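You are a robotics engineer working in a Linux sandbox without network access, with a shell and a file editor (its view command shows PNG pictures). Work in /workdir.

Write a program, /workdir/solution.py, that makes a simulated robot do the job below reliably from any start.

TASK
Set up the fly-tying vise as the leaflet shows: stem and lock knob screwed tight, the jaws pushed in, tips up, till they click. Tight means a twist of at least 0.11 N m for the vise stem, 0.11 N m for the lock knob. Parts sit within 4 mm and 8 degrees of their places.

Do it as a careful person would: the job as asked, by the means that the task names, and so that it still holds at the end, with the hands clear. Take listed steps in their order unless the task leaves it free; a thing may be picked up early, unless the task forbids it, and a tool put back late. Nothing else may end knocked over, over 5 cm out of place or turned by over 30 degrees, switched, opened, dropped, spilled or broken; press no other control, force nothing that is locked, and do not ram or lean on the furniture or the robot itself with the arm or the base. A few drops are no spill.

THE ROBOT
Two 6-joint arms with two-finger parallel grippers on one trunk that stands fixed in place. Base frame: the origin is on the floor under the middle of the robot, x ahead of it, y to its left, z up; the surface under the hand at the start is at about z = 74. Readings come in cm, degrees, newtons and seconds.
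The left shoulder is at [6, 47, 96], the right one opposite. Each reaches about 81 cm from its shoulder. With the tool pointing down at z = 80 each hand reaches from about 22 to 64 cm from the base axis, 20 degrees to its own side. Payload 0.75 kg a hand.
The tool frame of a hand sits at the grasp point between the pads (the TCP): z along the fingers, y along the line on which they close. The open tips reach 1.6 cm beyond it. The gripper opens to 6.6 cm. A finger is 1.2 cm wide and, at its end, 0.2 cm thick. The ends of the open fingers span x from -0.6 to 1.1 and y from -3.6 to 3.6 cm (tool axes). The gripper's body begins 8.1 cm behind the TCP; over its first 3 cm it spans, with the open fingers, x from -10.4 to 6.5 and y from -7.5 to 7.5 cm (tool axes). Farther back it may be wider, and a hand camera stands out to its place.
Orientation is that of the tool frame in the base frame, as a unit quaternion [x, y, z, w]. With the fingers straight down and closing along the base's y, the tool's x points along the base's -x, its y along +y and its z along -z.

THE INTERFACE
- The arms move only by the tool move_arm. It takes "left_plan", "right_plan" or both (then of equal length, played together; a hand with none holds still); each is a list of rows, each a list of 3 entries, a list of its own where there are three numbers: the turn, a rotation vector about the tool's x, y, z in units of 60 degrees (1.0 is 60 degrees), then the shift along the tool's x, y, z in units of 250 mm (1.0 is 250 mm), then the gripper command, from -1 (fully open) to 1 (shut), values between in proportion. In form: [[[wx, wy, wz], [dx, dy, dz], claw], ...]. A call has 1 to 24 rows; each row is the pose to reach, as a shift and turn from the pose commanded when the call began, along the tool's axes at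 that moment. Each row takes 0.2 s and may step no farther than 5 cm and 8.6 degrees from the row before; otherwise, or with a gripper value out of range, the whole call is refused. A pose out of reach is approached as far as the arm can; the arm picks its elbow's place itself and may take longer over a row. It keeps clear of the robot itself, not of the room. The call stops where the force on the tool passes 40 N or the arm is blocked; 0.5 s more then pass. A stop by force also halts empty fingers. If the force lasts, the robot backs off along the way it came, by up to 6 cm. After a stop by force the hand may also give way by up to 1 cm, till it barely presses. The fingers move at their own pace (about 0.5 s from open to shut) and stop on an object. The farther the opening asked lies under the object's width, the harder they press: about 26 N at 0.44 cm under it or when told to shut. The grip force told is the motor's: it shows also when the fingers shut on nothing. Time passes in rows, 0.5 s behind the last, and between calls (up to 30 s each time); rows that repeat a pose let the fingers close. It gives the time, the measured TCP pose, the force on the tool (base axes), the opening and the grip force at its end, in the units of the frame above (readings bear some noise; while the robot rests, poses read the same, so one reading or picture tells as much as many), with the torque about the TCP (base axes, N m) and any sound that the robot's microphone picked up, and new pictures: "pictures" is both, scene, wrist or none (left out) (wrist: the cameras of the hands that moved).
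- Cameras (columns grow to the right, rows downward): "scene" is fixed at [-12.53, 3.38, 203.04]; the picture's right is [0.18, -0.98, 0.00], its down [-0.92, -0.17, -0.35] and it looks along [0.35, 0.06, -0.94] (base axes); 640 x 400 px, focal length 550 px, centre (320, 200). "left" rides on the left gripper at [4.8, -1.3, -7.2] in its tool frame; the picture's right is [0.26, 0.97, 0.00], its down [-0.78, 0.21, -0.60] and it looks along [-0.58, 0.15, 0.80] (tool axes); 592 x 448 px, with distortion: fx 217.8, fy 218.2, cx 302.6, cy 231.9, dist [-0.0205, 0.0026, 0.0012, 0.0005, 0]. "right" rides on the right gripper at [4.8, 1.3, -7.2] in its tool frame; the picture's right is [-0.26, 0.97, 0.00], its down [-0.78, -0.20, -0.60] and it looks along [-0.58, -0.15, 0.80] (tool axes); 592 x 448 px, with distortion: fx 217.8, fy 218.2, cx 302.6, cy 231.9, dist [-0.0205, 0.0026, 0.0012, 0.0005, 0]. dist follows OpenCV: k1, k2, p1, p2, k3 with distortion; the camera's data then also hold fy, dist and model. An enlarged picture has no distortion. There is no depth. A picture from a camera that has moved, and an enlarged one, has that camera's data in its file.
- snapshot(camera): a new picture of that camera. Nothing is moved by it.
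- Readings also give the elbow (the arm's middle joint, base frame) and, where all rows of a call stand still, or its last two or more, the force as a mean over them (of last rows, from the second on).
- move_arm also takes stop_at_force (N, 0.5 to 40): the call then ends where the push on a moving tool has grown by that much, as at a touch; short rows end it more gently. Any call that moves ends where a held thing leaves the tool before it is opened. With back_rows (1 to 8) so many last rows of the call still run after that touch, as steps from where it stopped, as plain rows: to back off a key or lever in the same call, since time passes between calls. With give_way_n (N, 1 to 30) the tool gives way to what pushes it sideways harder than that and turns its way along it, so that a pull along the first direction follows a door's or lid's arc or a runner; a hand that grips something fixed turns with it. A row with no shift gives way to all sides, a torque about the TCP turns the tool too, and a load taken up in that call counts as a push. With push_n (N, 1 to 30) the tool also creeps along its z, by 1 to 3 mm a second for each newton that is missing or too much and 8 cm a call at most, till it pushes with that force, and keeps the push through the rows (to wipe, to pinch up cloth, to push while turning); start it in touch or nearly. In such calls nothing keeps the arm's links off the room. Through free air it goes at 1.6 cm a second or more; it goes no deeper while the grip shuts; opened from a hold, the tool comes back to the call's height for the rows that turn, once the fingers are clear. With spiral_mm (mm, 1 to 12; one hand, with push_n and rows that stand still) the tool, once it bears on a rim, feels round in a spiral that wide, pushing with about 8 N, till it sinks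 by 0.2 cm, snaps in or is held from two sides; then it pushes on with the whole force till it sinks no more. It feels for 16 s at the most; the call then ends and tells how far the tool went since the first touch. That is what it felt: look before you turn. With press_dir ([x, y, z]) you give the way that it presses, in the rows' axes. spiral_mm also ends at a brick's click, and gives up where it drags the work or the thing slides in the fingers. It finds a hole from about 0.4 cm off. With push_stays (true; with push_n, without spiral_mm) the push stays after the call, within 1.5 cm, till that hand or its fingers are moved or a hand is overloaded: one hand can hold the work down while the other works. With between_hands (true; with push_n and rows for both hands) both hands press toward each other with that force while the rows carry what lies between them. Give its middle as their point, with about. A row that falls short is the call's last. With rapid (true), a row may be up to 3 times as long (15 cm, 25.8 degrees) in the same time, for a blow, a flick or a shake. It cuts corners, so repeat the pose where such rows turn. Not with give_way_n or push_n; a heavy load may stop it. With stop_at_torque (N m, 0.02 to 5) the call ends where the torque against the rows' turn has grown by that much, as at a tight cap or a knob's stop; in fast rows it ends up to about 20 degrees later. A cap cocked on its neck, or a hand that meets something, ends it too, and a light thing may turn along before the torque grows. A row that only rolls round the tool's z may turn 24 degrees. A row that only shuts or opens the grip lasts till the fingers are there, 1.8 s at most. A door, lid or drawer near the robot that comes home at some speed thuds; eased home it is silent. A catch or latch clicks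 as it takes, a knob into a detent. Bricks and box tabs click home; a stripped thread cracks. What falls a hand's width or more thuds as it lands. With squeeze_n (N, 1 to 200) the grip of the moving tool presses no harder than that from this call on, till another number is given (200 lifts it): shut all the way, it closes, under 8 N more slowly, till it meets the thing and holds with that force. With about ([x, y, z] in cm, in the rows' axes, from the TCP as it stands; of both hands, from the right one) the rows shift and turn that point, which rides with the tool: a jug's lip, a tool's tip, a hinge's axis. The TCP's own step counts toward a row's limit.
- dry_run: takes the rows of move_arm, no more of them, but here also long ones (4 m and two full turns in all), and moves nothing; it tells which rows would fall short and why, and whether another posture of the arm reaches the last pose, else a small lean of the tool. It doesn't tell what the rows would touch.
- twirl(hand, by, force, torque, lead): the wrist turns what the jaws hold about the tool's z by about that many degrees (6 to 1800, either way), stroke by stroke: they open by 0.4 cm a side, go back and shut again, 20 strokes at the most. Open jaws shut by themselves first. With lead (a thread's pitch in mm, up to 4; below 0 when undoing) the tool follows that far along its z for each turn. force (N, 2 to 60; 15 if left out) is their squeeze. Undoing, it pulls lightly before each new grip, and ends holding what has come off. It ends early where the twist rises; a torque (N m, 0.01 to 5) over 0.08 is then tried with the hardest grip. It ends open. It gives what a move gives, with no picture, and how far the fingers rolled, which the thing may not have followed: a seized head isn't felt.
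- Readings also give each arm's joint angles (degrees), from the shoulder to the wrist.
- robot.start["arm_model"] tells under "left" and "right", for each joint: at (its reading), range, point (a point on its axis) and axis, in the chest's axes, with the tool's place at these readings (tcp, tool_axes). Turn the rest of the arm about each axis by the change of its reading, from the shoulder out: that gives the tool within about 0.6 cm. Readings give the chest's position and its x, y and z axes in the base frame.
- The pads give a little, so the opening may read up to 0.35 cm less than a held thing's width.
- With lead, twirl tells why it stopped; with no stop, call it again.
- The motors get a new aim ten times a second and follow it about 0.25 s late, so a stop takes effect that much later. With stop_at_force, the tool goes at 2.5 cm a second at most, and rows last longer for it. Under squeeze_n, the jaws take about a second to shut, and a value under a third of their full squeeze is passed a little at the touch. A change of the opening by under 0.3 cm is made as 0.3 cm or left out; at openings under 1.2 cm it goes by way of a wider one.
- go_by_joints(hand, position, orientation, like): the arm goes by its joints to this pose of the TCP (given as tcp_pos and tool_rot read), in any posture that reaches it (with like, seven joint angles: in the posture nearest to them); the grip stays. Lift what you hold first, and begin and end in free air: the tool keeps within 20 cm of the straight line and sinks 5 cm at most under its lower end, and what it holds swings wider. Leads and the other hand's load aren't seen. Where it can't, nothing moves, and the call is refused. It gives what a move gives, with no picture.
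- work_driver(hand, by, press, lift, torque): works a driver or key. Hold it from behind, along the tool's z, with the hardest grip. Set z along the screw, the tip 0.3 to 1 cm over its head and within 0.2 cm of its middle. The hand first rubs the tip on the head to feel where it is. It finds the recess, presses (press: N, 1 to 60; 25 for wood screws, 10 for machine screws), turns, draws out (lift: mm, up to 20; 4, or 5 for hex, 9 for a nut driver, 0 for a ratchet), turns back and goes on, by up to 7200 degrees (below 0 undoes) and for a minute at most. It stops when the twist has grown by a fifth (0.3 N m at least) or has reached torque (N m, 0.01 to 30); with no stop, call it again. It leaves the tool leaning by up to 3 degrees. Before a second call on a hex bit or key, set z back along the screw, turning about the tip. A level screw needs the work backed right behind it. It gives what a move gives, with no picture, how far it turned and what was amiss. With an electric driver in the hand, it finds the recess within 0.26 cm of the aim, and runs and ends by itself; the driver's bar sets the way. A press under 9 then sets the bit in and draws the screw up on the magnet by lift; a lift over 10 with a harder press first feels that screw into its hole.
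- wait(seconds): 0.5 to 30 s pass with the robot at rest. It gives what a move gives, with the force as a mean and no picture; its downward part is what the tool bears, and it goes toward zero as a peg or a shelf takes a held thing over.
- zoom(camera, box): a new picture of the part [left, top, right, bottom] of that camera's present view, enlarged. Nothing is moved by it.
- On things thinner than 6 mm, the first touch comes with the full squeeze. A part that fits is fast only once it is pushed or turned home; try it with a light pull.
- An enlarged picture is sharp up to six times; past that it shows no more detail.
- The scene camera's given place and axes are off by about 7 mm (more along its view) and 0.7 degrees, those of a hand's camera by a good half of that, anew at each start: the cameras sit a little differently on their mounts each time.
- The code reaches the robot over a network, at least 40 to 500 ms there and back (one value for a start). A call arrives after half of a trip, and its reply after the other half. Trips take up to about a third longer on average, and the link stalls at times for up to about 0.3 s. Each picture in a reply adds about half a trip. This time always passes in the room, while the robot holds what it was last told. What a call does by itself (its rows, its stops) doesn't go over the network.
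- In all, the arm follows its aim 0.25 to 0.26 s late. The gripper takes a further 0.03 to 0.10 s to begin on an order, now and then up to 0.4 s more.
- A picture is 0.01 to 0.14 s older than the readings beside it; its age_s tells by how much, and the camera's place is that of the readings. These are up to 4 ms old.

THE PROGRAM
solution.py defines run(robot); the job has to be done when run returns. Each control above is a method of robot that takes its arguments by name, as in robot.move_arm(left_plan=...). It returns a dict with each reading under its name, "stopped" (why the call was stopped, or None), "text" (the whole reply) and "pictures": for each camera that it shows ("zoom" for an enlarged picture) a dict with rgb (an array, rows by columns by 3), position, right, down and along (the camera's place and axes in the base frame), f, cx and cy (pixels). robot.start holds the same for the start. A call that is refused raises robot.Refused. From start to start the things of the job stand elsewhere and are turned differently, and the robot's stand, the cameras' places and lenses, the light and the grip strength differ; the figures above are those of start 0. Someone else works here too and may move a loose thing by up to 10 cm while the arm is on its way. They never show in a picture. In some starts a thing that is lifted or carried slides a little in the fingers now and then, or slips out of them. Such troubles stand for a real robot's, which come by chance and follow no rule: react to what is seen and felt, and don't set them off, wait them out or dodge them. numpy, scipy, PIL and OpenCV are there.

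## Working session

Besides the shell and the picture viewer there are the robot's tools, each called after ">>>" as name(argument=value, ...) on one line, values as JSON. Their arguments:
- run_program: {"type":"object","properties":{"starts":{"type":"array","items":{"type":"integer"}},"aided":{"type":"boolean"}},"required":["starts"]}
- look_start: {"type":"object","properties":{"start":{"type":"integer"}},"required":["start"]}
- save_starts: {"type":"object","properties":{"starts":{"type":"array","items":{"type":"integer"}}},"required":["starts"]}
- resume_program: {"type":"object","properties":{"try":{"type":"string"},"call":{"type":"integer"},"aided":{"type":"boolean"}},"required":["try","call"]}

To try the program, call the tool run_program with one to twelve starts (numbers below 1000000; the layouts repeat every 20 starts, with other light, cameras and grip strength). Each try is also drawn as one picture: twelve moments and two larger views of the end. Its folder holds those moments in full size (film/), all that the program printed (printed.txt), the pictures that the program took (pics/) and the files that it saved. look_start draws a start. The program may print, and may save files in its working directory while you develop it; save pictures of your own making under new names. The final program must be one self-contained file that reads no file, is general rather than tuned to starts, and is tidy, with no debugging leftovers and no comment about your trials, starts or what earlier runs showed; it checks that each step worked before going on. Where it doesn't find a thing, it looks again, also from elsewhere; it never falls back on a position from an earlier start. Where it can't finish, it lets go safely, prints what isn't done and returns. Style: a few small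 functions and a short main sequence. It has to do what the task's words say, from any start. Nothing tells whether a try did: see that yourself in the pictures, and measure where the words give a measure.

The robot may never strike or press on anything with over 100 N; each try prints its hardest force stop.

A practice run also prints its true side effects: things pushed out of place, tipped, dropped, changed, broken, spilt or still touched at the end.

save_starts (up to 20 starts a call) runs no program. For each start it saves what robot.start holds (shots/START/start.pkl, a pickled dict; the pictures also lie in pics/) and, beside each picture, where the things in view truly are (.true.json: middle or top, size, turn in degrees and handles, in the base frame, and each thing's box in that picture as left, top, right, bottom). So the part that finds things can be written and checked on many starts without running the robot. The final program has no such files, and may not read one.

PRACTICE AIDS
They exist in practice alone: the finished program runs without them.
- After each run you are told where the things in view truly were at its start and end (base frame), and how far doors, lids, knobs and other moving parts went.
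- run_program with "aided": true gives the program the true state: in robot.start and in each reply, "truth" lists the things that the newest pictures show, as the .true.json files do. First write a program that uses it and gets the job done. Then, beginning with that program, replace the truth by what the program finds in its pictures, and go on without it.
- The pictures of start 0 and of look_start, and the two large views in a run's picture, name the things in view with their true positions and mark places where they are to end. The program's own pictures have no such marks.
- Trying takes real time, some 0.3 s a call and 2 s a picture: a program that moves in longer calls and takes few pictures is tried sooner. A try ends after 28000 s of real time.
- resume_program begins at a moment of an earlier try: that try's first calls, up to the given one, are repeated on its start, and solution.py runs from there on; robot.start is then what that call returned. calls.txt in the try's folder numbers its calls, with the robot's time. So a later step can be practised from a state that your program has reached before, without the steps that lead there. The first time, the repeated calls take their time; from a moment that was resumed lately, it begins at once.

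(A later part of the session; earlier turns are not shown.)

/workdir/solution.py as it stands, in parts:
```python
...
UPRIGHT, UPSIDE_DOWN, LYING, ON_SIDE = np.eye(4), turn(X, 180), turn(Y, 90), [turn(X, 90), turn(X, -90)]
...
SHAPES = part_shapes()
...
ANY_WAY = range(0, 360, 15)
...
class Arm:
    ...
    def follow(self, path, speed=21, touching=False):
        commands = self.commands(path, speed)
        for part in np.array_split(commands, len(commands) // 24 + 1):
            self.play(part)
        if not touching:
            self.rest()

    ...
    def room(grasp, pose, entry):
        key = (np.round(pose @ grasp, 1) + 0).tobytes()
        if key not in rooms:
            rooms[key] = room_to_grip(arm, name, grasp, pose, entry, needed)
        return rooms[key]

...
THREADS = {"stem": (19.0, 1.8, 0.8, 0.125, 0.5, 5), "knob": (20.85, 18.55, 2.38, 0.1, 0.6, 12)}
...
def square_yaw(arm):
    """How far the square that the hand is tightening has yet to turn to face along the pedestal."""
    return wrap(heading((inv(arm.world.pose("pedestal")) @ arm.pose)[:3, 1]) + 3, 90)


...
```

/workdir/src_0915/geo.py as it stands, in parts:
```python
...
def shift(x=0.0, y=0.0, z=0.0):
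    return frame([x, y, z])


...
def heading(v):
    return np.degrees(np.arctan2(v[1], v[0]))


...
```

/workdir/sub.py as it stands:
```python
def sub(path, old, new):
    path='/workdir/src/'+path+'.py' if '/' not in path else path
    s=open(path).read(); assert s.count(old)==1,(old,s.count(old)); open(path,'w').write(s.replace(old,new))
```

```bash
cd /workdir; for n in dish knob head; do for d in runs/04[79]_start*; do echo -n "${d:5} "; grep -m1 "discover $n" $d/log.txt | sed -E "s/\{'[a-z]+': \(\[([^]]*)\], ([-0-9.]+), ([-0-9.]+)\)\}/<\1;\2,\3>/g; s/\('table', array//" | cut -d' ' -f3- | cut -c1-150; done; done
```

```text
047_start200 discover dish [0.67, 0.83, 0.31, 0.31, 0.21, 0.24] ([ 33.57,  37.76,  74.78,   0.14,  -0.15, 120.12])) {}
047_start201 discover dish [0.91, 1.22, 0.57, 0.46, 0.42, 0.66] ([ 36.2 ,  40.42,  74.8 ,   0.97,  -0.98, -62.6 ])) {}
047_start202 discover dish [0.98, 0.74, 0.29, 0.43, 0.29, 0.16] ([ 37.19,  28.01,  74.87,  -0.67,  -0.83, 112.66])) {}
047_start203 discover dish [0.18, 0.19, 1.02, 0.45, 0.19, 0.19] ([40.55, 35.23, 75.08,  0.04,  0.17, 97.94])) {}
047_start204 discover dish [1.02, 1.71, -0.09, -0.09, -0.07, -0.06] ([ 44.65,  28.16,  74.87,  -0.2 ,  -0.31, 119.42])) {}
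047_start205 discover dish [0.67, 1.26, 0.33, 0.21, -0.09, -0.12] ([ 45.23,  37.91,  74.72,   0.38,  -0.74, 100.82])) {}
047_start206 discover dish [0.75, 1.05, 0.35, 0.21, 0.25, 0.07] ([37.81, 34.62, 74.87, -0.72,  0.26, 75.94])) {}
047_start207 discover dish [0.48, 0.51, 0.05, 0.08, 0.01, 0.17] ([  35.16,   44.77,   74.7 ,    0.01,    1.8 , -149.15])) {}
047_start208 discover dish [0.67, 1.02, 0.2, 0.25, 0.22, 0.3] ([ 37.37,  29.24,  74.81,  -0.19,  -0.41, 104.04])) {}
047_start209 discover dish [0.21, 0.24, 0.31, 0.57, 0.98, 0.34] ([ 40.07,  43.08,  74.96,   0.78,  -0.93, 104.92])) {}
047_start210 discover dish [0.7, 0.95, 0.32, 0.49, 0.38, 0.23] ([35.25, 32.42, 74.79,  0.24, -0.44, 72.56])) {}
047_start211 discover dish [1.14, 1.92, 0.55, 0.59, 0.54, 0.61] ([45.4 , 32.43, 74.84, -0.01, -1.47, 73.2 ])) {}
049_start152 discover dish [0.63, 0.9, 0.3, 0.28, 0.1, 0.24] ([ 37.01,  40.26,  74.8 ,  -0.24,  -2.52, 100.77])) <36.3, 43.9, 75.8;-79.0,0>
049_start153 discover dish [1.25, 0.68, -0.02, -0.07, 0.06, -0.18] ([48.65, 36.55, 74.56, -1.27,  5.37, -0.73])) <52.6, 36.4, 75.4;179.0,5>
049_start154 discover dish [0.48, 1.22, -0.05, -0.04, -0.03, -0.03] ([ 62.21,  36.72,  73.75,  -0.08,  -0.06, 138.12])) <58.9, 40.0, 75.0;-42.0,0>
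049_start155 discover dish [0.68, 0.97, 0.1, 0.21, 0.24, 0.2] ([36.85, 30.15, 74.96, -0.  , -0.41, 82.91])) <37.7, 33.6, 75.8;-97.0,0>
049_start156 discover dish [0.4, 0.74, 0.4, 0.45, 0.71, 0.39] ([  39.32,   35.63,   76.35, -159.08,  -83.05,    3.09])) <41.6, 38.3, 75.8;-125.0,0>
049_start157 discover dish [0.81, 1.27, 0.16, 0.15, -0.05, 0.02] ([  55.8 ,   51.07,   73.83,    0.17,    0.03, -114.73])) <53.7, 48.2, 75.0;66.0,0>
049_start158 discover dish [1.11, 1.72, 0.2, 0.37, 0.48, 0.33] ([40.75, 25.02, 74.62,  0.43, -0.73, 91.28])) <41.1, 28.3, 75.8;-90.0,0>
049_start159 discover dish [0.94, 1.26, 0.49, 0.39, 0.48, 0.13] ([39.24, 38.8 , 74.73, -0.8 , -2.33, 75.55])) <40.3, 41.9, 75.8;-105.0,0>
049_start160 discover dish [0.6, 0.73, 0.2, 0.22, 0.37, 0.15] ([ 33.52,  37.89,  74.79,  -0.11,  -0.72, 119.97])) <31.7, 41.0, 75.8;-59.0,0>
049_start161 discover dish [0.74, 1.02, 0.41, 0.43] ([ 35.95,  40.36,  74.74,   0.51,   0.39, -62.57])) <37.4, 36.7, 75.8;117.0,0>
049_start162 discover dish [0.58, 1.01, 0.28, 0.21, 0.38, 0.18] ([ 37.24,  27.84,  74.86,  -0.5 ,   0.29, 112.26])) <36.1, 31.4, 75.8;-68.0,0>
049_start163 discover dish [0.64, 0.94, 0.38, 0.27, 0.3, 0.12] ([40.24, 34.32, 74.84, -0.16, -1.09, 97.22])) <38.7, 38.4, 75.8;-82.0,0>
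047_start200 discover knob [0.57, 0.09, 0.06, 0.11, 0.2, 0.03] ([ 36.52, -19.49,  73.87,  -5.66,   1.46,  -3.12])) {}
047_start201 discover knob [1.76, 0.32, 0.24, 0.38, 0.46, 0.48] ([45.86, -0.95, 74.78,  3.12, -2.15,  0.76])) {}
047_start202 discover knob [1.36, 0.27, 0.1, 0.38, 0.19, -0.13] ([ 42.08, -10.22,  74.71,   2.86,  -0.62,  -0.93])) {}
047_start203 discover knob [0.41, -0.21, -0.06, -0.05, -0.24, -0.17] ([ 34.55, -16.97,  75.03,   8.93,  -2.66,   1.36])) {}
047_start204 discover knob [0.31, -0.1, 0.11, 0.13, 0.1, 0.09] ([ 39.79, -24.6 ,  74.16,  -5.6 ,  -9.33,  -0.43])) {}
047_start205 discover knob [1.01, 0.31, -0.09, -0.08, 0.22, -0.19] ([ 42.02, -19.02,  74.13,  10.37,  -1.14,   2.42])) {}
047_start206 discover knob [0.4, -0.18, -0.03, -0.05, -0.2, -0.43] ([ 37.5 , -20.46,  75.11,   0.5 ,  -8.88,  -0.96])) {}
047_start207 discover knob [-0.33, 0.3, -0.08, -0.56, -0.14, -0.03] ([ 36.09, -14.54,  75.32,  77.7 ,  65.78, -64.94])) {}
047_start208 discover knob [0.82, 0.27, 0.26, -0.1, 0.16, 0.28] ([29.78, -5.9 , 73.82,  3.63,  2.45,  2.6 ])) {}
047_start209 discover knob [1.15, 0.02, 0.35, 0.35, 0.07, 0.29] ([ 42.39, -12.94,  74.98,   6.5 ,  -1.02,   2.84])) {}
047_start210 discover knob [0.55, 0.14, -0.05, 0.28, -0.22, -0.18] ([ 36.64, -15.59,  75.03,   1.11,   1.6 ,  -1.34])) {}
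047_start211 discover knob [1.03, 0.37, 0.32, 0.31, 0.35, 0.07] ([ 43.66, -18.46,  74.82,   7.52,  -6.57,  -3.96])) {}
049_start152 discover knob [0.56, -0.08, -0.12, -0.44, -0.16, -0.07] ([ 36.79, -15.5 ,  75.35,  64.15,  68.91, -63.45])) <37.2, -16.1, 75.2;7.0,90>
049_start153 discover knob [0.59, -0.0, 0.15, 0.02, 0.03, 0.33] ([ 35.93, -16.22,  75.08,   0.96,  -5.2 ,  -1.97])) <35.7, -16.0, 75.5;-92.0,0>
049_start154 discover knob [1.29, 0.28, 0.29, 0.18, -0.09, 0.29] ([ 42.83, -14.76,  74.8 ,   2.36,  -1.36,  -2.22])) <42.4, -13.8, 75.5;-58.0,0>
049_start155 discover knob [0.17, -0.15, -0.14, 0.16, -0.11, -0.01] ([ 34.72, -23.54,  74.99,  69.43,  65.63, -79.52])) <34.8, -24.4, 75.2;-6.0,90>
049_start156 discover knob [2.39, -0.23, 1.09, 0.69, 0.78, 1.15] ([49.77,  1.16, 73.85,  3.06, -2.15, -1.99])) <49.8, 0.8, 74.7;-19.0,0>
049_start157 discover knob [1.17, 0.51, 0.52, 0.16, 0.31, -0.17] ([ 37.43, -11.27,  74.81,   5.53,   1.31,  -2.21])) <37.5, -10.9, 75.5;-93.0,0>
049_start158 discover knob [0.4, -0.25, 0.02, -0.02, -0.15, -0.25] ([ 40.54, -23.96,  74.96,  -7.65, -15.18,   0.07])) <39.8, -24.0, 75.5;-17.0,0>
049_start159 discover knob [0.47, -0.13, 0.02, 0.16, -0.17, 0.13] ([ 33.64, -11.09,  74.9 ,   3.51,   3.2 ,   1.74])) <33.5, -11.4, 75.5;-157.0,0>
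049_start160 discover knob [0.65, -0.01, 0.1, 0.07, 0.1, 0.38] ([ 35.98, -19.67,  74.07,  -8.14,   8.14,   0.72])) <37.4, -19.4, 74.7;163.0,0>
049_start161 discover knob [2.17, 0.48, 0.13, 0.4, 0.95, 0.73] ([45.8 , -1.12, 74.77,  4.01, -1.08, -1.52])) <45.1, -1.4, 75.5;-99.0,0>
049_start162 discover knob [1.3, 0.46, 0.15, 0.25, 0.16, 0.2] ([ 41.99, -10.39,  74.78,   1.52,  -2.68,   2.65])) <42.1, -10.3, 75.5;-179.0,0>
049_start163 discover knob [0.43, -0.0, -0.25, -0.33, -0.01, -0.19] ([ 33.7 , -17.54,  74.96,   9.05,  -2.35,   1.15])) <33.5, -17.0, 75.5;-89.0,0>
047_start200 discover head [0.29, 0.02, -0.17, -0.11, -0.05, -0.05] ([28.96, -0.64, 74.45, -1.07,  0.62, 89.86])) {}
047_start201 discover head [-0.0, 0.9, -0.15, 0.35, 0.32, -0.13] ([36.48, -6.22, 74.59, -0.47, -0.39, 92.91])) {}
047_start202 discover head [0.63, 0.35, -0.38, 0.16, -0.39, 0.28] ([ 34.83, -12.15,  74.81,   0.58,  -0.18, 100.12])) {}
047_start203 discover head [0.51, 0.15, 0.03, 0.16, -0.15, -0.1] ([34.45, -8.02, 74.83, -0.28, -2.26, 90.69])) {}
047_start204 discover head [0.84, 0.3, 0.27, -0.08, -0.03, -0.25] ([ 39.98, -10.69,  74.74,   0.12,  -0.44,  90.7 ])) {}
047_start205 discover head [0.93, 0.24, 0.21, -0.38, 0.19, -0.15] ([40.18, -5.43, 74.72, -0.71,  0.09, 90.9 ])) {}
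047_start206 discover head [0.54, 0.27, 0.07, 0.1, -0.25, -0.06] ([ 35.  , -10.52,  74.9 ,  -0.59,  -0.47,  90.53])) {}
047_start207 discover head [0.75, 0.23, -0.12, 0.0, 0.17, -0.15] ([35.67, -1.25, 74.85,  0.99,  0.18, 87.79])) {}
047_start208 discover head [0.72, 0.31, 0.26, -0.16, 0.26, -0.11] ([ 35.74, -11.2 ,  74.68,   0.11,  -0.95,  85.99])) {}
047_start209 discover head [1.16, 0.55, 0.23, -0.06, 0.31, -0.39] ([ 39.66,  -5.16,  74.78,   0.1 ,  -1.84, 104.68])) {}
047_start210 discover head [0.84, 0.26, 0.16, 0.2, -0.12, 0.13] ([39.82, -6.14, 74.78, -0.96,  0.  , 90.45])) {}
047_start211 discover head [0.66, 0.06, 0.02, -0.2, -0.1, -0.22] ([ 39.97, -11.11,  74.76,  -0.72,  -0.69,  89.89])) {}
049_start152 discover head [0.74, -0.09, -0.84, 0.13, -0.01, -0.8] ([34.93, -2.37, 74.78,  0.  ,  0.99, 94.92])) <36.5, -2.5, 75.9;77.0,90>
049_start153 discover head [0.77, 0.3, 0.2, 0.15, -0.1, -0.01] ([36.6 , -6.74, 74.83, -0.51, -0.16, 88.85])) <37.8, -6.9, 75.9;77.0,90>
049_start154 discover head [0.77, 0.29, -0.02, 0.18, -0.08, -0.06] ([ 40.48,  -8.  ,  74.74,   0.13,  -2.52, 105.28])) <41.3, -7.0, 75.9;90.0,90>
049_start155 discover head [0.78, 0.23, 0.2, 0.25, 0.18, -0.19] ([34.6 , -9.81, 74.71, -0.96, -1.  , 88.98])) <36.2, -10.5, 75.9;71.0,90>
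049_start156 discover head [0.82, 0.25, -0.23, 0.13, -0.02, -0.29] ([39.08, -6.74, 74.69, -0.67, -0.55, 91.64])) <40.6, -7.2, 75.9;77.0,90>
049_start157 discover head [0.22, 0.72, 0.07, 0.25, 0.05, -0.0] ([34.8 ,  0.21, 74.81, -0.85, -0.9 , 86.49])) <36.0, 0.1, 75.9;69.0,90>
049_start158 discover head [0.85, 0.29, 0.21, -0.25, -0.07, 0.31] ([ 42.15, -15.7 ,  74.6 ,  -0.24,  -0.9 ,  89.32])) <43.2, -16.5, 75.9;75.0,90>
049_start159 discover head [0.47, 1.05, 0.18, -0.06, 0.2, -0.24] ([40.28, -0.22, 74.65, -0.42, -0.13, 70.88])) <41.2, -1.5, 75.9;59.0,90>
049_start160 discover head [0.67, 0.5, 0.16, 0.21, -0.11, -0.25] ([28.91, -0.61, 74.58, -0.92,  0.84, 89.41])) <30.9, -1.3, 75.9;76.0,90>
049_start161 discover head [0.89, 0.27, 0.26, 0.2, -0.01, -0.16] ([36.31, -6.4 , 74.7 , -2.44,  1.43, 92.32])) <37.0, -6.9, 75.9;77.0,90>
049_start162 discover head [0.67, 0.37, 0.26, -0.05, -0.25, -0.16] ([ 34.77, -12.12,  74.83,   0.38,  -0.59,  99.9 ])) <36.4, -12.3, 75.9;82.0,90>
049_start163 discover head [0.56, 0.39, 0.14, 0.22, -0.17, -0.12] ([34.38, -7.75, 74.38,  0.76, -2.16, 90.5 ])) <35.2, -7.8, 75.9;79.0,90>
```

```bash
cd /workdir; cat > e5.py <<'EOF'
from sub import sub
sub('job','(25 - square_yaw(arm)) % 90','(17 - square_yaw(arm)) % 90')
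sub('job','not -4 < square_yaw(arm) < 11','not -3 < square_yaw(arm) < 8')
sub('job','''        behind = square_yaw(arm) if name == "stem" else heading(arm.world.value["stem"][:3, 0])
        wanted = 0.17 + 0.012 * np.clip(behind - 6, 0, 4)
        if twists[-2:].mean() > wanted or twists[-1] > wanted + 0.05 or twists[-THREADS[name][-1]:].min() > 0.1:
''','''        if twists[-2:].mean() > TIGHT or twists[-1] > TIGHT + 0.05 or twists[-THREADS[name][-1]:].min() > 0.1:
''')
sub('job','FARTHEST = 55.2\n','''# The twist to tighten to, and how far from its shoulder a hand can still stand upright over the stem.
TIGHT, FARTHEST = 0.17, 55.2
''')
sub('plan','''    way_in = [hand @ shift(z=-back) for back in (2.5, 4.5, 7)]
    for things, poses in (others, [hand]), (others, [entry @ grasp]), (others | {name: (pose, SHAPES[name])}, way_in):
''','''    way_in = [hand @ shift(z=-back) for back in (2.5, 4.5, 7)]
    way_out = [entry @ grasp @ shift(z=-back) for back in (0, 3.5, 7)]
    for things, poses in (others, [hand]), (others, way_out), (others | {name: (pose, SHAPES[name])}, way_in):
''')
sub('plan','''        least = 0.7 if start is None else room(options[k], start, start)
''','''        least = 0.7 if start is None else room(options[k], start, shift(z=3 * (arm.world.parent[name] == "table")) @ start)
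''')
sub('arm','''            self.follow(path)
            path = np.array''','''            self.follow(path, min(7 + 7 * room, 21))
            path = np.array''')
sub('find','''"dish": ([UPRIGHT, UPSIDE_DOWN], 3, ANY_WAY)''','''"dish": ([UPRIGHT], 3, ANY_WAY)''')
EOF
PYTHONPATH=/workdir python3 e5.py; python3 build.py final; wc solution.py; awk 'length>122{print FILENAME": "FNR": "length}' solution.py; python3 -m pyflakes solution.py; python3 -m pylint --version; cat src/geo.py src/pic.py src/est.py
```

```text
  2076  12736 103294 solution.py
solution.py: 206: 127
solution.py: 207: 143
solution.py: 215: 123
solution.py: 237: 123
solution.py: 652: 124
solution.py: 796: 123
solution.py: 844: 126
solution.py: 964: 124
solution.py: 1232: 127
solution.py: 1233: 127
solution.py: 1324: 123
solution.py: 1625: 124
solution.py: 1736: 124
solution.py: 1979: 124
solution.py: 2026: 125
solution.py: 2071: 128
# ---------------------------------------------------------------- geometry (cm, degrees, 4x4 poses)

X, Y, Z = np.eye(3)


def unit(v):
    return np.asarray(v, float) / norm(v)


def frame(position, axes=np.eye(3)):
    pose = np.eye(4)
    pose[:3, :3], pose[:3, 3] = axes, position
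    return pose


def shift(x=0.0, y=0.0, z=0.0):
    return frame([x, y, z])


def turn(axis, degrees):
    return frame(np.zeros(3), Rotation.from_rotvec(unit(axis) * np.radians(degrees)).as_matrix())


def aligning(a, b):
    """The least turn that takes direction a to direction b."""
    return frame(np.zeros(3), Rotation.align_vectors([b], [a])[0].as_matrix())


def apply(pose, points):
    return np.asarray(points) @ pose[:3, :3].T + pose[:3, 3]


def nudge(pose, twist):
    """A pose shifted by twist[:3] and turned about its own origin by twist[3:] (radians)."""
    return frame(pose[:3, 3] + twist[:3], Rotation.from_rotvec(twist[3:]).as_matrix() @ pose[:3, :3])


def offset(start, goal):
    """The twist that nudges start onto goal."""
    return np.r_[goal[:3, 3] - start[:3, 3], Rotation.from_matrix(goal[:3, :3] @ start[:3, :3].T).as_rotvec()]


def distance(a, b):
    """How far apart two poses are, with ten degrees counted as a centimetre."""
    return norm(offset(a, b) * np.repeat([1, 5.7], 3))


def products(*choices):
    """All products of one pose from each list."""
    return functools.reduce(lambda a, b: (a[:, None] @ np.array(b)).reshape(-1, 4, 4), choices, np.eye(4)[None])


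def heading(v):
    return np.degrees(np.arctan2(v[1], v[0]))


def angle(a, b):
    return np.degrees(np.arccos(np.clip(unit(a) @ unit(b), -1, 1)))


def wrap(degrees, period=360.0):
    return (degrees + period / 2) % period - period / 2


def circle(radius, z, x=0.0, sides=28):
    a = np.arange(sides) * 2 * np.pi / sides
    radius *= 1 + 3.3 / sides ** 2
    return np.c_[x + radius * np.cos(a), radius * np.sin(a), np.full(sides, z)]


def square(half, z):
    return np.array([[half, half, z], [-half, half, z], [-half, -half, z], [half, -half, z]])


def drum(radius, low, high, chamfer=0.0, x=0.0):
    """The corners of an upright cylinder with chamfered rims."""
    rings = {(radius - chamfer, low), (radius, low + chamfer), (radius, high - chamfer), (radius - chamfer, high)}
    return np.vstack([circle(r, z, x) for r, z in sorted(rings)])


def rod(start, end, radius):
    axis = np.subtract(end, start)
    return apply(frame(start) @ aligning(Z, axis), np.vstack([circle(radius, z, sides=14) for z in (0, norm(axis))]))


def block(xs, ys, zs, bevel=0.0):
    """The corners of a box with bevelled edges."""
    corners = np.array(list(itertools.product(xs, ys, zs)), float)
    inward = np.sign(corners.mean(0) - corners) * bevel
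    return np.unique(np.vstack([corners + inward * (1 - axis) for axis in np.eye(3)]), axis=0)


def mirrored(corners):
    return np.vstack([corners, np.multiply(corners, [1, -1, 1])])


class Solid:
    """A convex piece. It hides things and blocks the hand; if it has a paint, its edges are sought in pictures."""

    def __init__(self, points, paint=None, creases=True):
        self.points, self.paint, self.hull = np.asarray(points, float), paint, ConvexHull(points)
        self.planes = np.unique(self.hull.equations.round(4), axis=0)
        self.centre = (self.points.min(0) + self.points.max(0)) / 2
        self.radius = norm(self.points - self.centre, axis=1).max()
        face, corner = np.divmod(np.arange(self.hull.neighbors.size), 3)
        other = self.hull.neighbors.ravel()
        normals = self.hull.equations[face, :3], self.hull.equations[other, :3]
        ends = [self.points[self.hull.simplices[face, (corner + k) % 3]] for k in (1, 2)]
        bend = (normals[0] * normals[1]).sum(1)
        real = (face < other) & (bend < 0.9999)
        self.edges = np.stack([*ends, *normals], axis=1)[real]
        self.sharp = (bend[real] < 0.85) & creases

    def mark(self, line, normal):
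        """Adds a closed line drawn on one face, such as the rim of a hole."""
        normals = np.tile(normal, (len(line), 1))
        self.edges = np.concatenate([self.edges, np.stack([line, np.roll(line, 1, 0), normals, normals], axis=1)])
        self.sharp = np.r_[self.sharp, np.ones(len(line), bool)]
        return self

    def cloud(self):
        """Points spread over the surface."""
        spacing = 1.3 if not self.paint else 0.6 if self.hull.volume > 1.1 else 0.25
        n = int(2 * self.radius / spacing) + 1
        weights = np.array([(i, j, n - i - j) for i in range(n + 1) for j in range(n + 1 - i)]) / n
        points = np.vstack([self.points, *(weights @ self.points[self.hull.simplices])])
        return points[np.unique(np.round(points / spacing) @ [1, 1e3, 1e6], return_index=True)[1]]

    def gap(self, points):
        return (points @ self.planes[:, :3].T + self.planes[:, 3]).max(-1)

    def hides(self, eye, points):
        """Which of the points lie behind this solid as seen from the eye."""
        rays, middle = points - eye, self.centre - eye
        along = np.clip(rays @ middle / (rays * rays).sum(1), 0, 1)
        near = norm(rays * along[:, None] - middle, axis=1) < self.radius
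        slope = rays[near] @ self.planes[:, :3].T + 1e-12
        meet = -(self.planes[:, :3] @ eye + self.planes[:, 3] + 0.015) / slope
        near[near] = np.where(slope < 0, meet, 0).max(1, initial=0) < np.where(slope > 0, meet, 1).min(1, initial=1)
        return near


def cloud(solids):
    return np.vstack([solid.cloud for solid in solids])


def clearance(points, obstacles, most=3.0):
    """The least distance from the points to the obstacles, a list of poses with their solids."""
    for pose, solids in obstacles:
        local = apply(inv(pose), points)
        low, high = local.min(0) - most, local.max(0) + most
        for solid in solids:
            first, last = solid.hull.min_bound, solid.hull.max_bound
            if (first < high).all() and (last > low).all():
                near = local[((local > first - most) & (local < last + most)).all(1)]
                most = min(most, solid.gap(near).min(initial=most))
    return most


# ---------------------------------------------------------------- pictures

PAINTS = ["steel", "wood", "brass", "blue", "green", "black", "white", "brown"]


def colours(rgb):
    """Brightness, redness and yellowness of each pixel, on a log scale."""
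    red, green, blue = np.moveaxis(np.log(cv2.GaussianBlur(rgb, (0, 0), 0.9).astype(np.float32) + 8), 2, 0)
    return np.dstack([(red + green + blue) / 3, red - green, green - blue])


def wood_colour(rgb):
    """The table top's colour in a wide view: it is the large bright and yellowish part."""
    pixels = colours(rgb).reshape(-1, 3)
    ranked = pixels[np.argsort(pixels @ [1, 0, 3])]
    rough = np.median(ranked[int(0.8 * len(ranked)):], axis=0)
    return np.median(pixels[(np.abs(pixels - rough) < [0.35, 0.035, 0.05]).all(1)], axis=0)


def paint_map(rgb, wood):
    bright, red, yellow = np.moveaxis(colours(rgb) - wood, 2, 0)
    tests = [yellow > 0.22, (yellow < -0.5) & (red < -0.3), (red < -0.29) & (yellow > red + 0.05),
             bright < np.where(yellow < -0.3, -0.6, -0.9), (yellow < -0.14) & (red < -0.07),
             (cv2.GaussianBlur(red - yellow / 2, (0, 0), 2) > 0.04) & (bright < -0.08)]
    return np.select(tests, range(2, 8), 1)


def sample(image, pixels):
    pixels = pixels.astype(np.float32)
    layers = [cv2.remap(np.ascontiguousarray(image[..., k:k + 3]), pixels, None, cv2.INTER_LINEAR,
                        borderMode=cv2.BORDER_REPLICATE) for k in range(0, image.shape[2], 3)]
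    return np.concatenate(layers, axis=-1)


class Picture:
    """An undistorted picture of a hand's camera, with its paints and edges made ready for matching."""

    def __init__(self, side, data, wood):
        self.side, self.rgb, self.paints = side, data["rgb"], paint_map(data["rgb"], wood)
        self.f, self.centre = data["f"], np.array([data["cx"], data["cy"]]) - 0.5
        self.size, self.eye, self.hands = np.array(self.rgb.shape[1::-1]), side + " camera", {}
        tone = cv2.GaussianBlur(np.log(self.rgb.astype(np.float32) + 30), (0, 0), 0.9)
        self.slopes = np.dstack([cv2.Scharr(tone, -1, dx, 1 - dx, scale=1 / 32) for dx in (1, 0)])
        self.distances = self.edge_distances()

    def edge_distances(self):
        """For each of twelve directions, the distance of every pixel from an edge that faces that way."""
        gx, gy = np.split(self.slopes, 2, axis=2)
        xx, yy, xy = (gx * gx).mean(2), (gy * gy).mean(2), (gx * gy).mean(2)
        facing, strength = np.arctan2(2 * xy, xx - yy) / 2, np.sqrt(np.hypot(xx - yy, 2 * xy)) * 4000
        ridges = cv2.Canny(*[(strength * f(facing)).astype(np.int16) for f in (np.cos, np.sin)], 50, 90, L2gradient=True)
        apart = [np.abs(wrap(np.degrees(facing) - 15 * k, 180)) for k in range(12)]
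        return np.array([cv2.distanceTransform(np.uint8((ridges == 0) | (a > 19)), cv2.DIST_L2, 3) for a in apart])

    def pixels(self, seen):
        return self.centre + self.f * seen[..., :2] / np.maximum(seen[..., 2:], 0.1)

    def inside(self, pixels, margin=3):
        return ((pixels > margin) & (pixels < self.size - 1 - margin)).all(-1)

    def cells(self, pixels):
        return tuple(np.clip(pixels[..., k] + 0.5, 0, self.size[k] - 1).astype(int) for k in (1, 0))

    def misfit(self, pixels, normals, paints, slack):
        """How badly outline points fit: by the distance to an edge and by the paint on either side of them."""
        way = np.round(np.degrees(np.arctan2(normals[:, 1], normals[:, 0])) / 15).astype(int) % 12
        cost = np.minimum(self.distances[(way, *self.cells(pixels))] / (slack + 1.3), 1)
        inner, outer = [self.paints[self.cells(pixels + (k * (slack + 1) * normals.T).T)] == paints for k in (-1, 1)]
        cost += (0.35 - 0.7 * inner + 0.35 * outer) * (paints > 0)
        return np.where(self.inside(pixels, 0), cost, 0.7)

    def crossings(self, pixels, normals, reach):
        """Offsets and weights of the edges that a short line across each outline point meets."""
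        steps, tangents = np.arange(-reach - 1, reach + 2), normals[:, ::-1] * [-1, 1]
        lines = pixels[:, None] + steps[:, None] * normals[:, None]
        slopes = sum(sample(self.slopes, lines + k * tangents[:, None]) for k in (-1.5, 0, 1.5)) / 3
        across, along = [norm(slopes[..., :3] * d[:, :1, None] + slopes[..., 3:] * d[:, 1:, None], axis=2)
                         for d in (normals, tangents)]
        before, here, after = across[:, :-2], across[:, 1:-1], across[:, 2:]
        clear = np.maximum(here - 2 * along[:, 1:-1], 0) * (here > before) * (here >= after)
        places = steps[1:-1] + np.clip((after - before) / (2 * (2 * here - before - after) + 1e-9), -1, 1)
        return places, clear ** 2 / (clear ** 2 + 0.025 ** 2) * (0.4 + 0.6 * here / (here.max(1, keepdims=True) + 1e-9))


# ---------------------------------------------------------------- fitting outlines to pictures

def hidden(points, blockers):
    covered = np.zeros(len(points), bool)
    for pose, solids in blockers:
        back = inv(pose)
        local = apply(back, points)
        for solid in solids:
            covered |= solid.hides(back[:3, 3], local)
    return covered


class Outline:
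    """Points on the visible edges of a thing (camera frame), with their outward normals and the paint inside."""

    def __init__(self, picture, seen_as, solids, blockers, count):
        solids = [solid for solid in solids if solid.paint]
        edges, sharp = np.concatenate([s.edges for s in solids]), np.concatenate([s.sharp for s in solids])
        owner = np.repeat(np.arange(len(solids)), [len(s.edges) for s in solids])
        facing = (edges[:, 2:] * (inv(seen_as)[:3, 3] - edges[:, :1])).sum(2) > 0
        ends, rim = apply(seen_as, edges[:, :2]), facing[:, 0] != facing[:, 1]
        runs = np.diff(picture.pixels(ends), axis=1)[:, 0]
        lengths = norm(runs, axis=1) * (rim | facing[:, 0] & sharp) * (ends[..., 2] > 1).all(1) + 1e-9
        marks = np.arange(1, lengths.sum(), np.clip(lengths.sum() / count, 2.5, 8))
        edge = np.searchsorted(np.cumsum(lengths), marks)
        back = (np.cumsum(lengths)[edge] - marks) / lengths[edge]
        self.points = ends[edge, 1] + back[:, None] * (ends[edge, 0] - ends[edge, 1])
        self.picture, self.origin, self.pixels = picture, seen_as[:3, 3], picture.pixels(self.points)
        normals = runs[edge, ::-1] * [-1, 1] / lengths[edge, None]
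        middles = picture.pixels(apply(seen_as, [s.centre for s in solids]))[owner[edge]]
        self.normals = normals * np.sign(((self.pixels - middles) * normals).sum(1) + 1e-9)[:, None]
        self.paints = np.array([PAINTS.index(s.paint) for s in solids])[owner[edge]] * rim[edge]
        self.groups, self.scales = 2 * owner[edge] + rim[edge], picture.f / self.points[:, 2]
        self.keep(~hidden(self.points, [(seen_as, solids)]))
        whole = len(self.points)
        self.keep(picture.inside(self.pixels))
        self.keep(~hidden(self.points, blockers))
        self.shown = len(self.points) / max(whole, 1)

    def keep(self, which):
        for name in "points", "pixels", "normals", "paints", "groups", "scales":
            setattr(self, name, getattr(self, name)[which])
        return self

    def thinned(self, count):
        return copy.copy(self).keep(slice(None, None, len(self.points) // count + 1))

    def slopes(self):
        """How the pixels move with a twist of the thing in the camera frame."""
        by_shift = np.zeros((len(self.points), 2, 3))
        by_shift[:, :, :2], by_shift[:, :, 2] = np.eye(2), -self.points[:, :2] / self.points[:, 2:]
        by_shift *= self.scales[:, None, None]
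        return np.concatenate([by_shift, np.cross((self.points - self.origin)[:, None], by_shift)], axis=2)

    def misfit(self, pixels, slack):
        return self.picture.misfit(pixels, self.normals, self.paints, np.hypot(slack, 0.03 * self.scales)).mean(-1)


def search(outline, slope, rng):
    """The step, in standard deviations, that lays an outline best on the picture."""
    slopes = outline.slopes() @ slope
    across = np.einsum("ni,nij->nj", outline.normals, slopes)
    swing, ways = [a[:6] for a in np.linalg.svd(across / np.sqrt(len(across)), full_matrices=False)[1:]]
    best, slack = np.zeros((1, 6)), max(swing[0], 1.6)
    for count in (3000, 1500, 1000, 800, 800, 800):
        spread = np.minimum(slack / (swing + 1e-9), 1) * (1.3 if len(best) == 1 else 0.8)
        tries = np.vstack([best, best[rng.integers(len(best), size=count)] + rng.normal(size=(count, 6)) * spread])
        slack = max(slack * 0.45, 1.2)
        cost = outline.misfit(outline.pixels + np.moveaxis(slopes @ ways.T @ tries.T, 2, 0), slack)
        best = tries[np.argsort(cost + 0.005 * (tries ** 2).sum(1))[:count // 40]]
        if slack == 1.2 and count < 1500:
            break
    return best[0] @ ways


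def refine(outline, slope, so_far, reach):
    """Fits an outline to the edges near it. Gives a further step and the covariance then left."""
    noise, size = np.hypot(0.45, 0.015 * outline.scales), len(so_far)
    ways = np.c_[outline.normals, np.full(len(noise), 1.5)] * 0.7 * noise[:, None]
    flaws = [ways * (outline.groups == group)[:, None] for group in set(outline.groups)]
    rows = np.hstack([np.einsum("ni,nij->nj", outline.normals, outline.slopes()) @ slope, *flaws])
    places, weights = outline.picture.crossings(outline.pixels, outline.normals, reach)
    worth, step = min(1, 50 / len(rows)), np.zeros(rows.shape[1])
    so_far = np.r_[so_far, step[size:]]
    for blur in np.linspace(reach / 3, 0, 6).tolist() + [0, 0]:
        match = weights * np.exp(-0.5 * ((places - (rows @ step)[:, None]) / (1.3 * noise[:, None] + blur)) ** 2)
        trust = match.sum(1) / (match.sum(1) + 0.15)
        weighted = rows.T * (worth * trust / noise ** 2)
        information = weighted @ rows + np.eye(len(step))
        step = np.linalg.solve(information, weighted @ ((match * places).sum(1) / (match.sum(1) + 1e-12)) - so_far)
    return step[:size], inv(information)[:size, :size]
python3.13: No module named pyflakes
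python3.13: No module named pylint
```

```bash
cd /workdir && wc -l solution.py && python3 -c "import solution" && grep -n "log(\|truth\|checkpoint\|#dev" solution.py | head -20; awk 'length>122 {print FILENAME": "FNR": "length}' solution.py; cat build.py; wc -l src/*
```

```text
2076 solution.py
341:    red, green, blue = np.moveaxis(np.log(cv2.GaussianBlur(rgb, (0, 0), 0.9).astype(np.float32) + 8), 2, 0)
375:        tone = cv2.GaussianBlur(np.log(self.rgb.astype(np.float32) + 30), (0, 0), 0.9)
769:            yield abs(np.log(share)) + 0.5 * (not picture.inside(pixels, 0).all()) + seen[2] / 60, picture, spot
solution.py: 206: 127
solution.py: 207: 143
solution.py: 215: 123
solution.py: 237: 123
solution.py: 652: 124
solution.py: 796: 123
solution.py: 844: 126
solution.py: 964: 124
solution.py: 1232: 127
solution.py: 1233: 127
solution.py: 1324: 123
solution.py: 1625: 124
solution.py: 1736: 124
solution.py: 1979: 124
solution.py: 2026: 125
solution.py: 2071: 128
import sys
# build.py [final | dev MAIN SECONDS]
PARTS='head geo shapes kin pic est world find arm plan job'.split()
import os
src=''.join(open(f'/workdir/src/{p}.py').read().rstrip('\n')+'\n\n\n' for p in PARTS if os.path.exists(f'/workdir/src/{p}.py')).rstrip('\n')+'\n'
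if __name__=='__main__':
    if sys.argv[1]=='final': src=''.join(l for l in src.splitlines(True) if not l.rstrip().endswith('#dev'))
    else:
        src+='\n\n'+open('/workdir/exp/devlib.py').read()+'\n\n'+open(sys.argv[2]).read()+f'''
_run=run
def run(robot):
    import faulthandler,traceback
    faulthandler.dump_traceback_later({int(sys.argv[3])}, exit=True)
    try: _run(Logged(robot))
    except Exception: traceback.print_exc(file=sys.stdout)
    dump(); print("wall",round(time.time()-T0),"cpu",round(time.process_time()))
'''
    open('/workdir/solution.py','w').write(src)
   291 src/arm.py
    59 src/base0.py
    91 src/est.py
   206 src/find.py
   160 src/geo.py
    24 src/head.py
   724 src/job.py
    76 src/kin.py
    22 src/kin0.py
    84 src/pic.py
   158 src/plan.py
    71 src/shapes.py
   211 src/world.py
  2177 total
```

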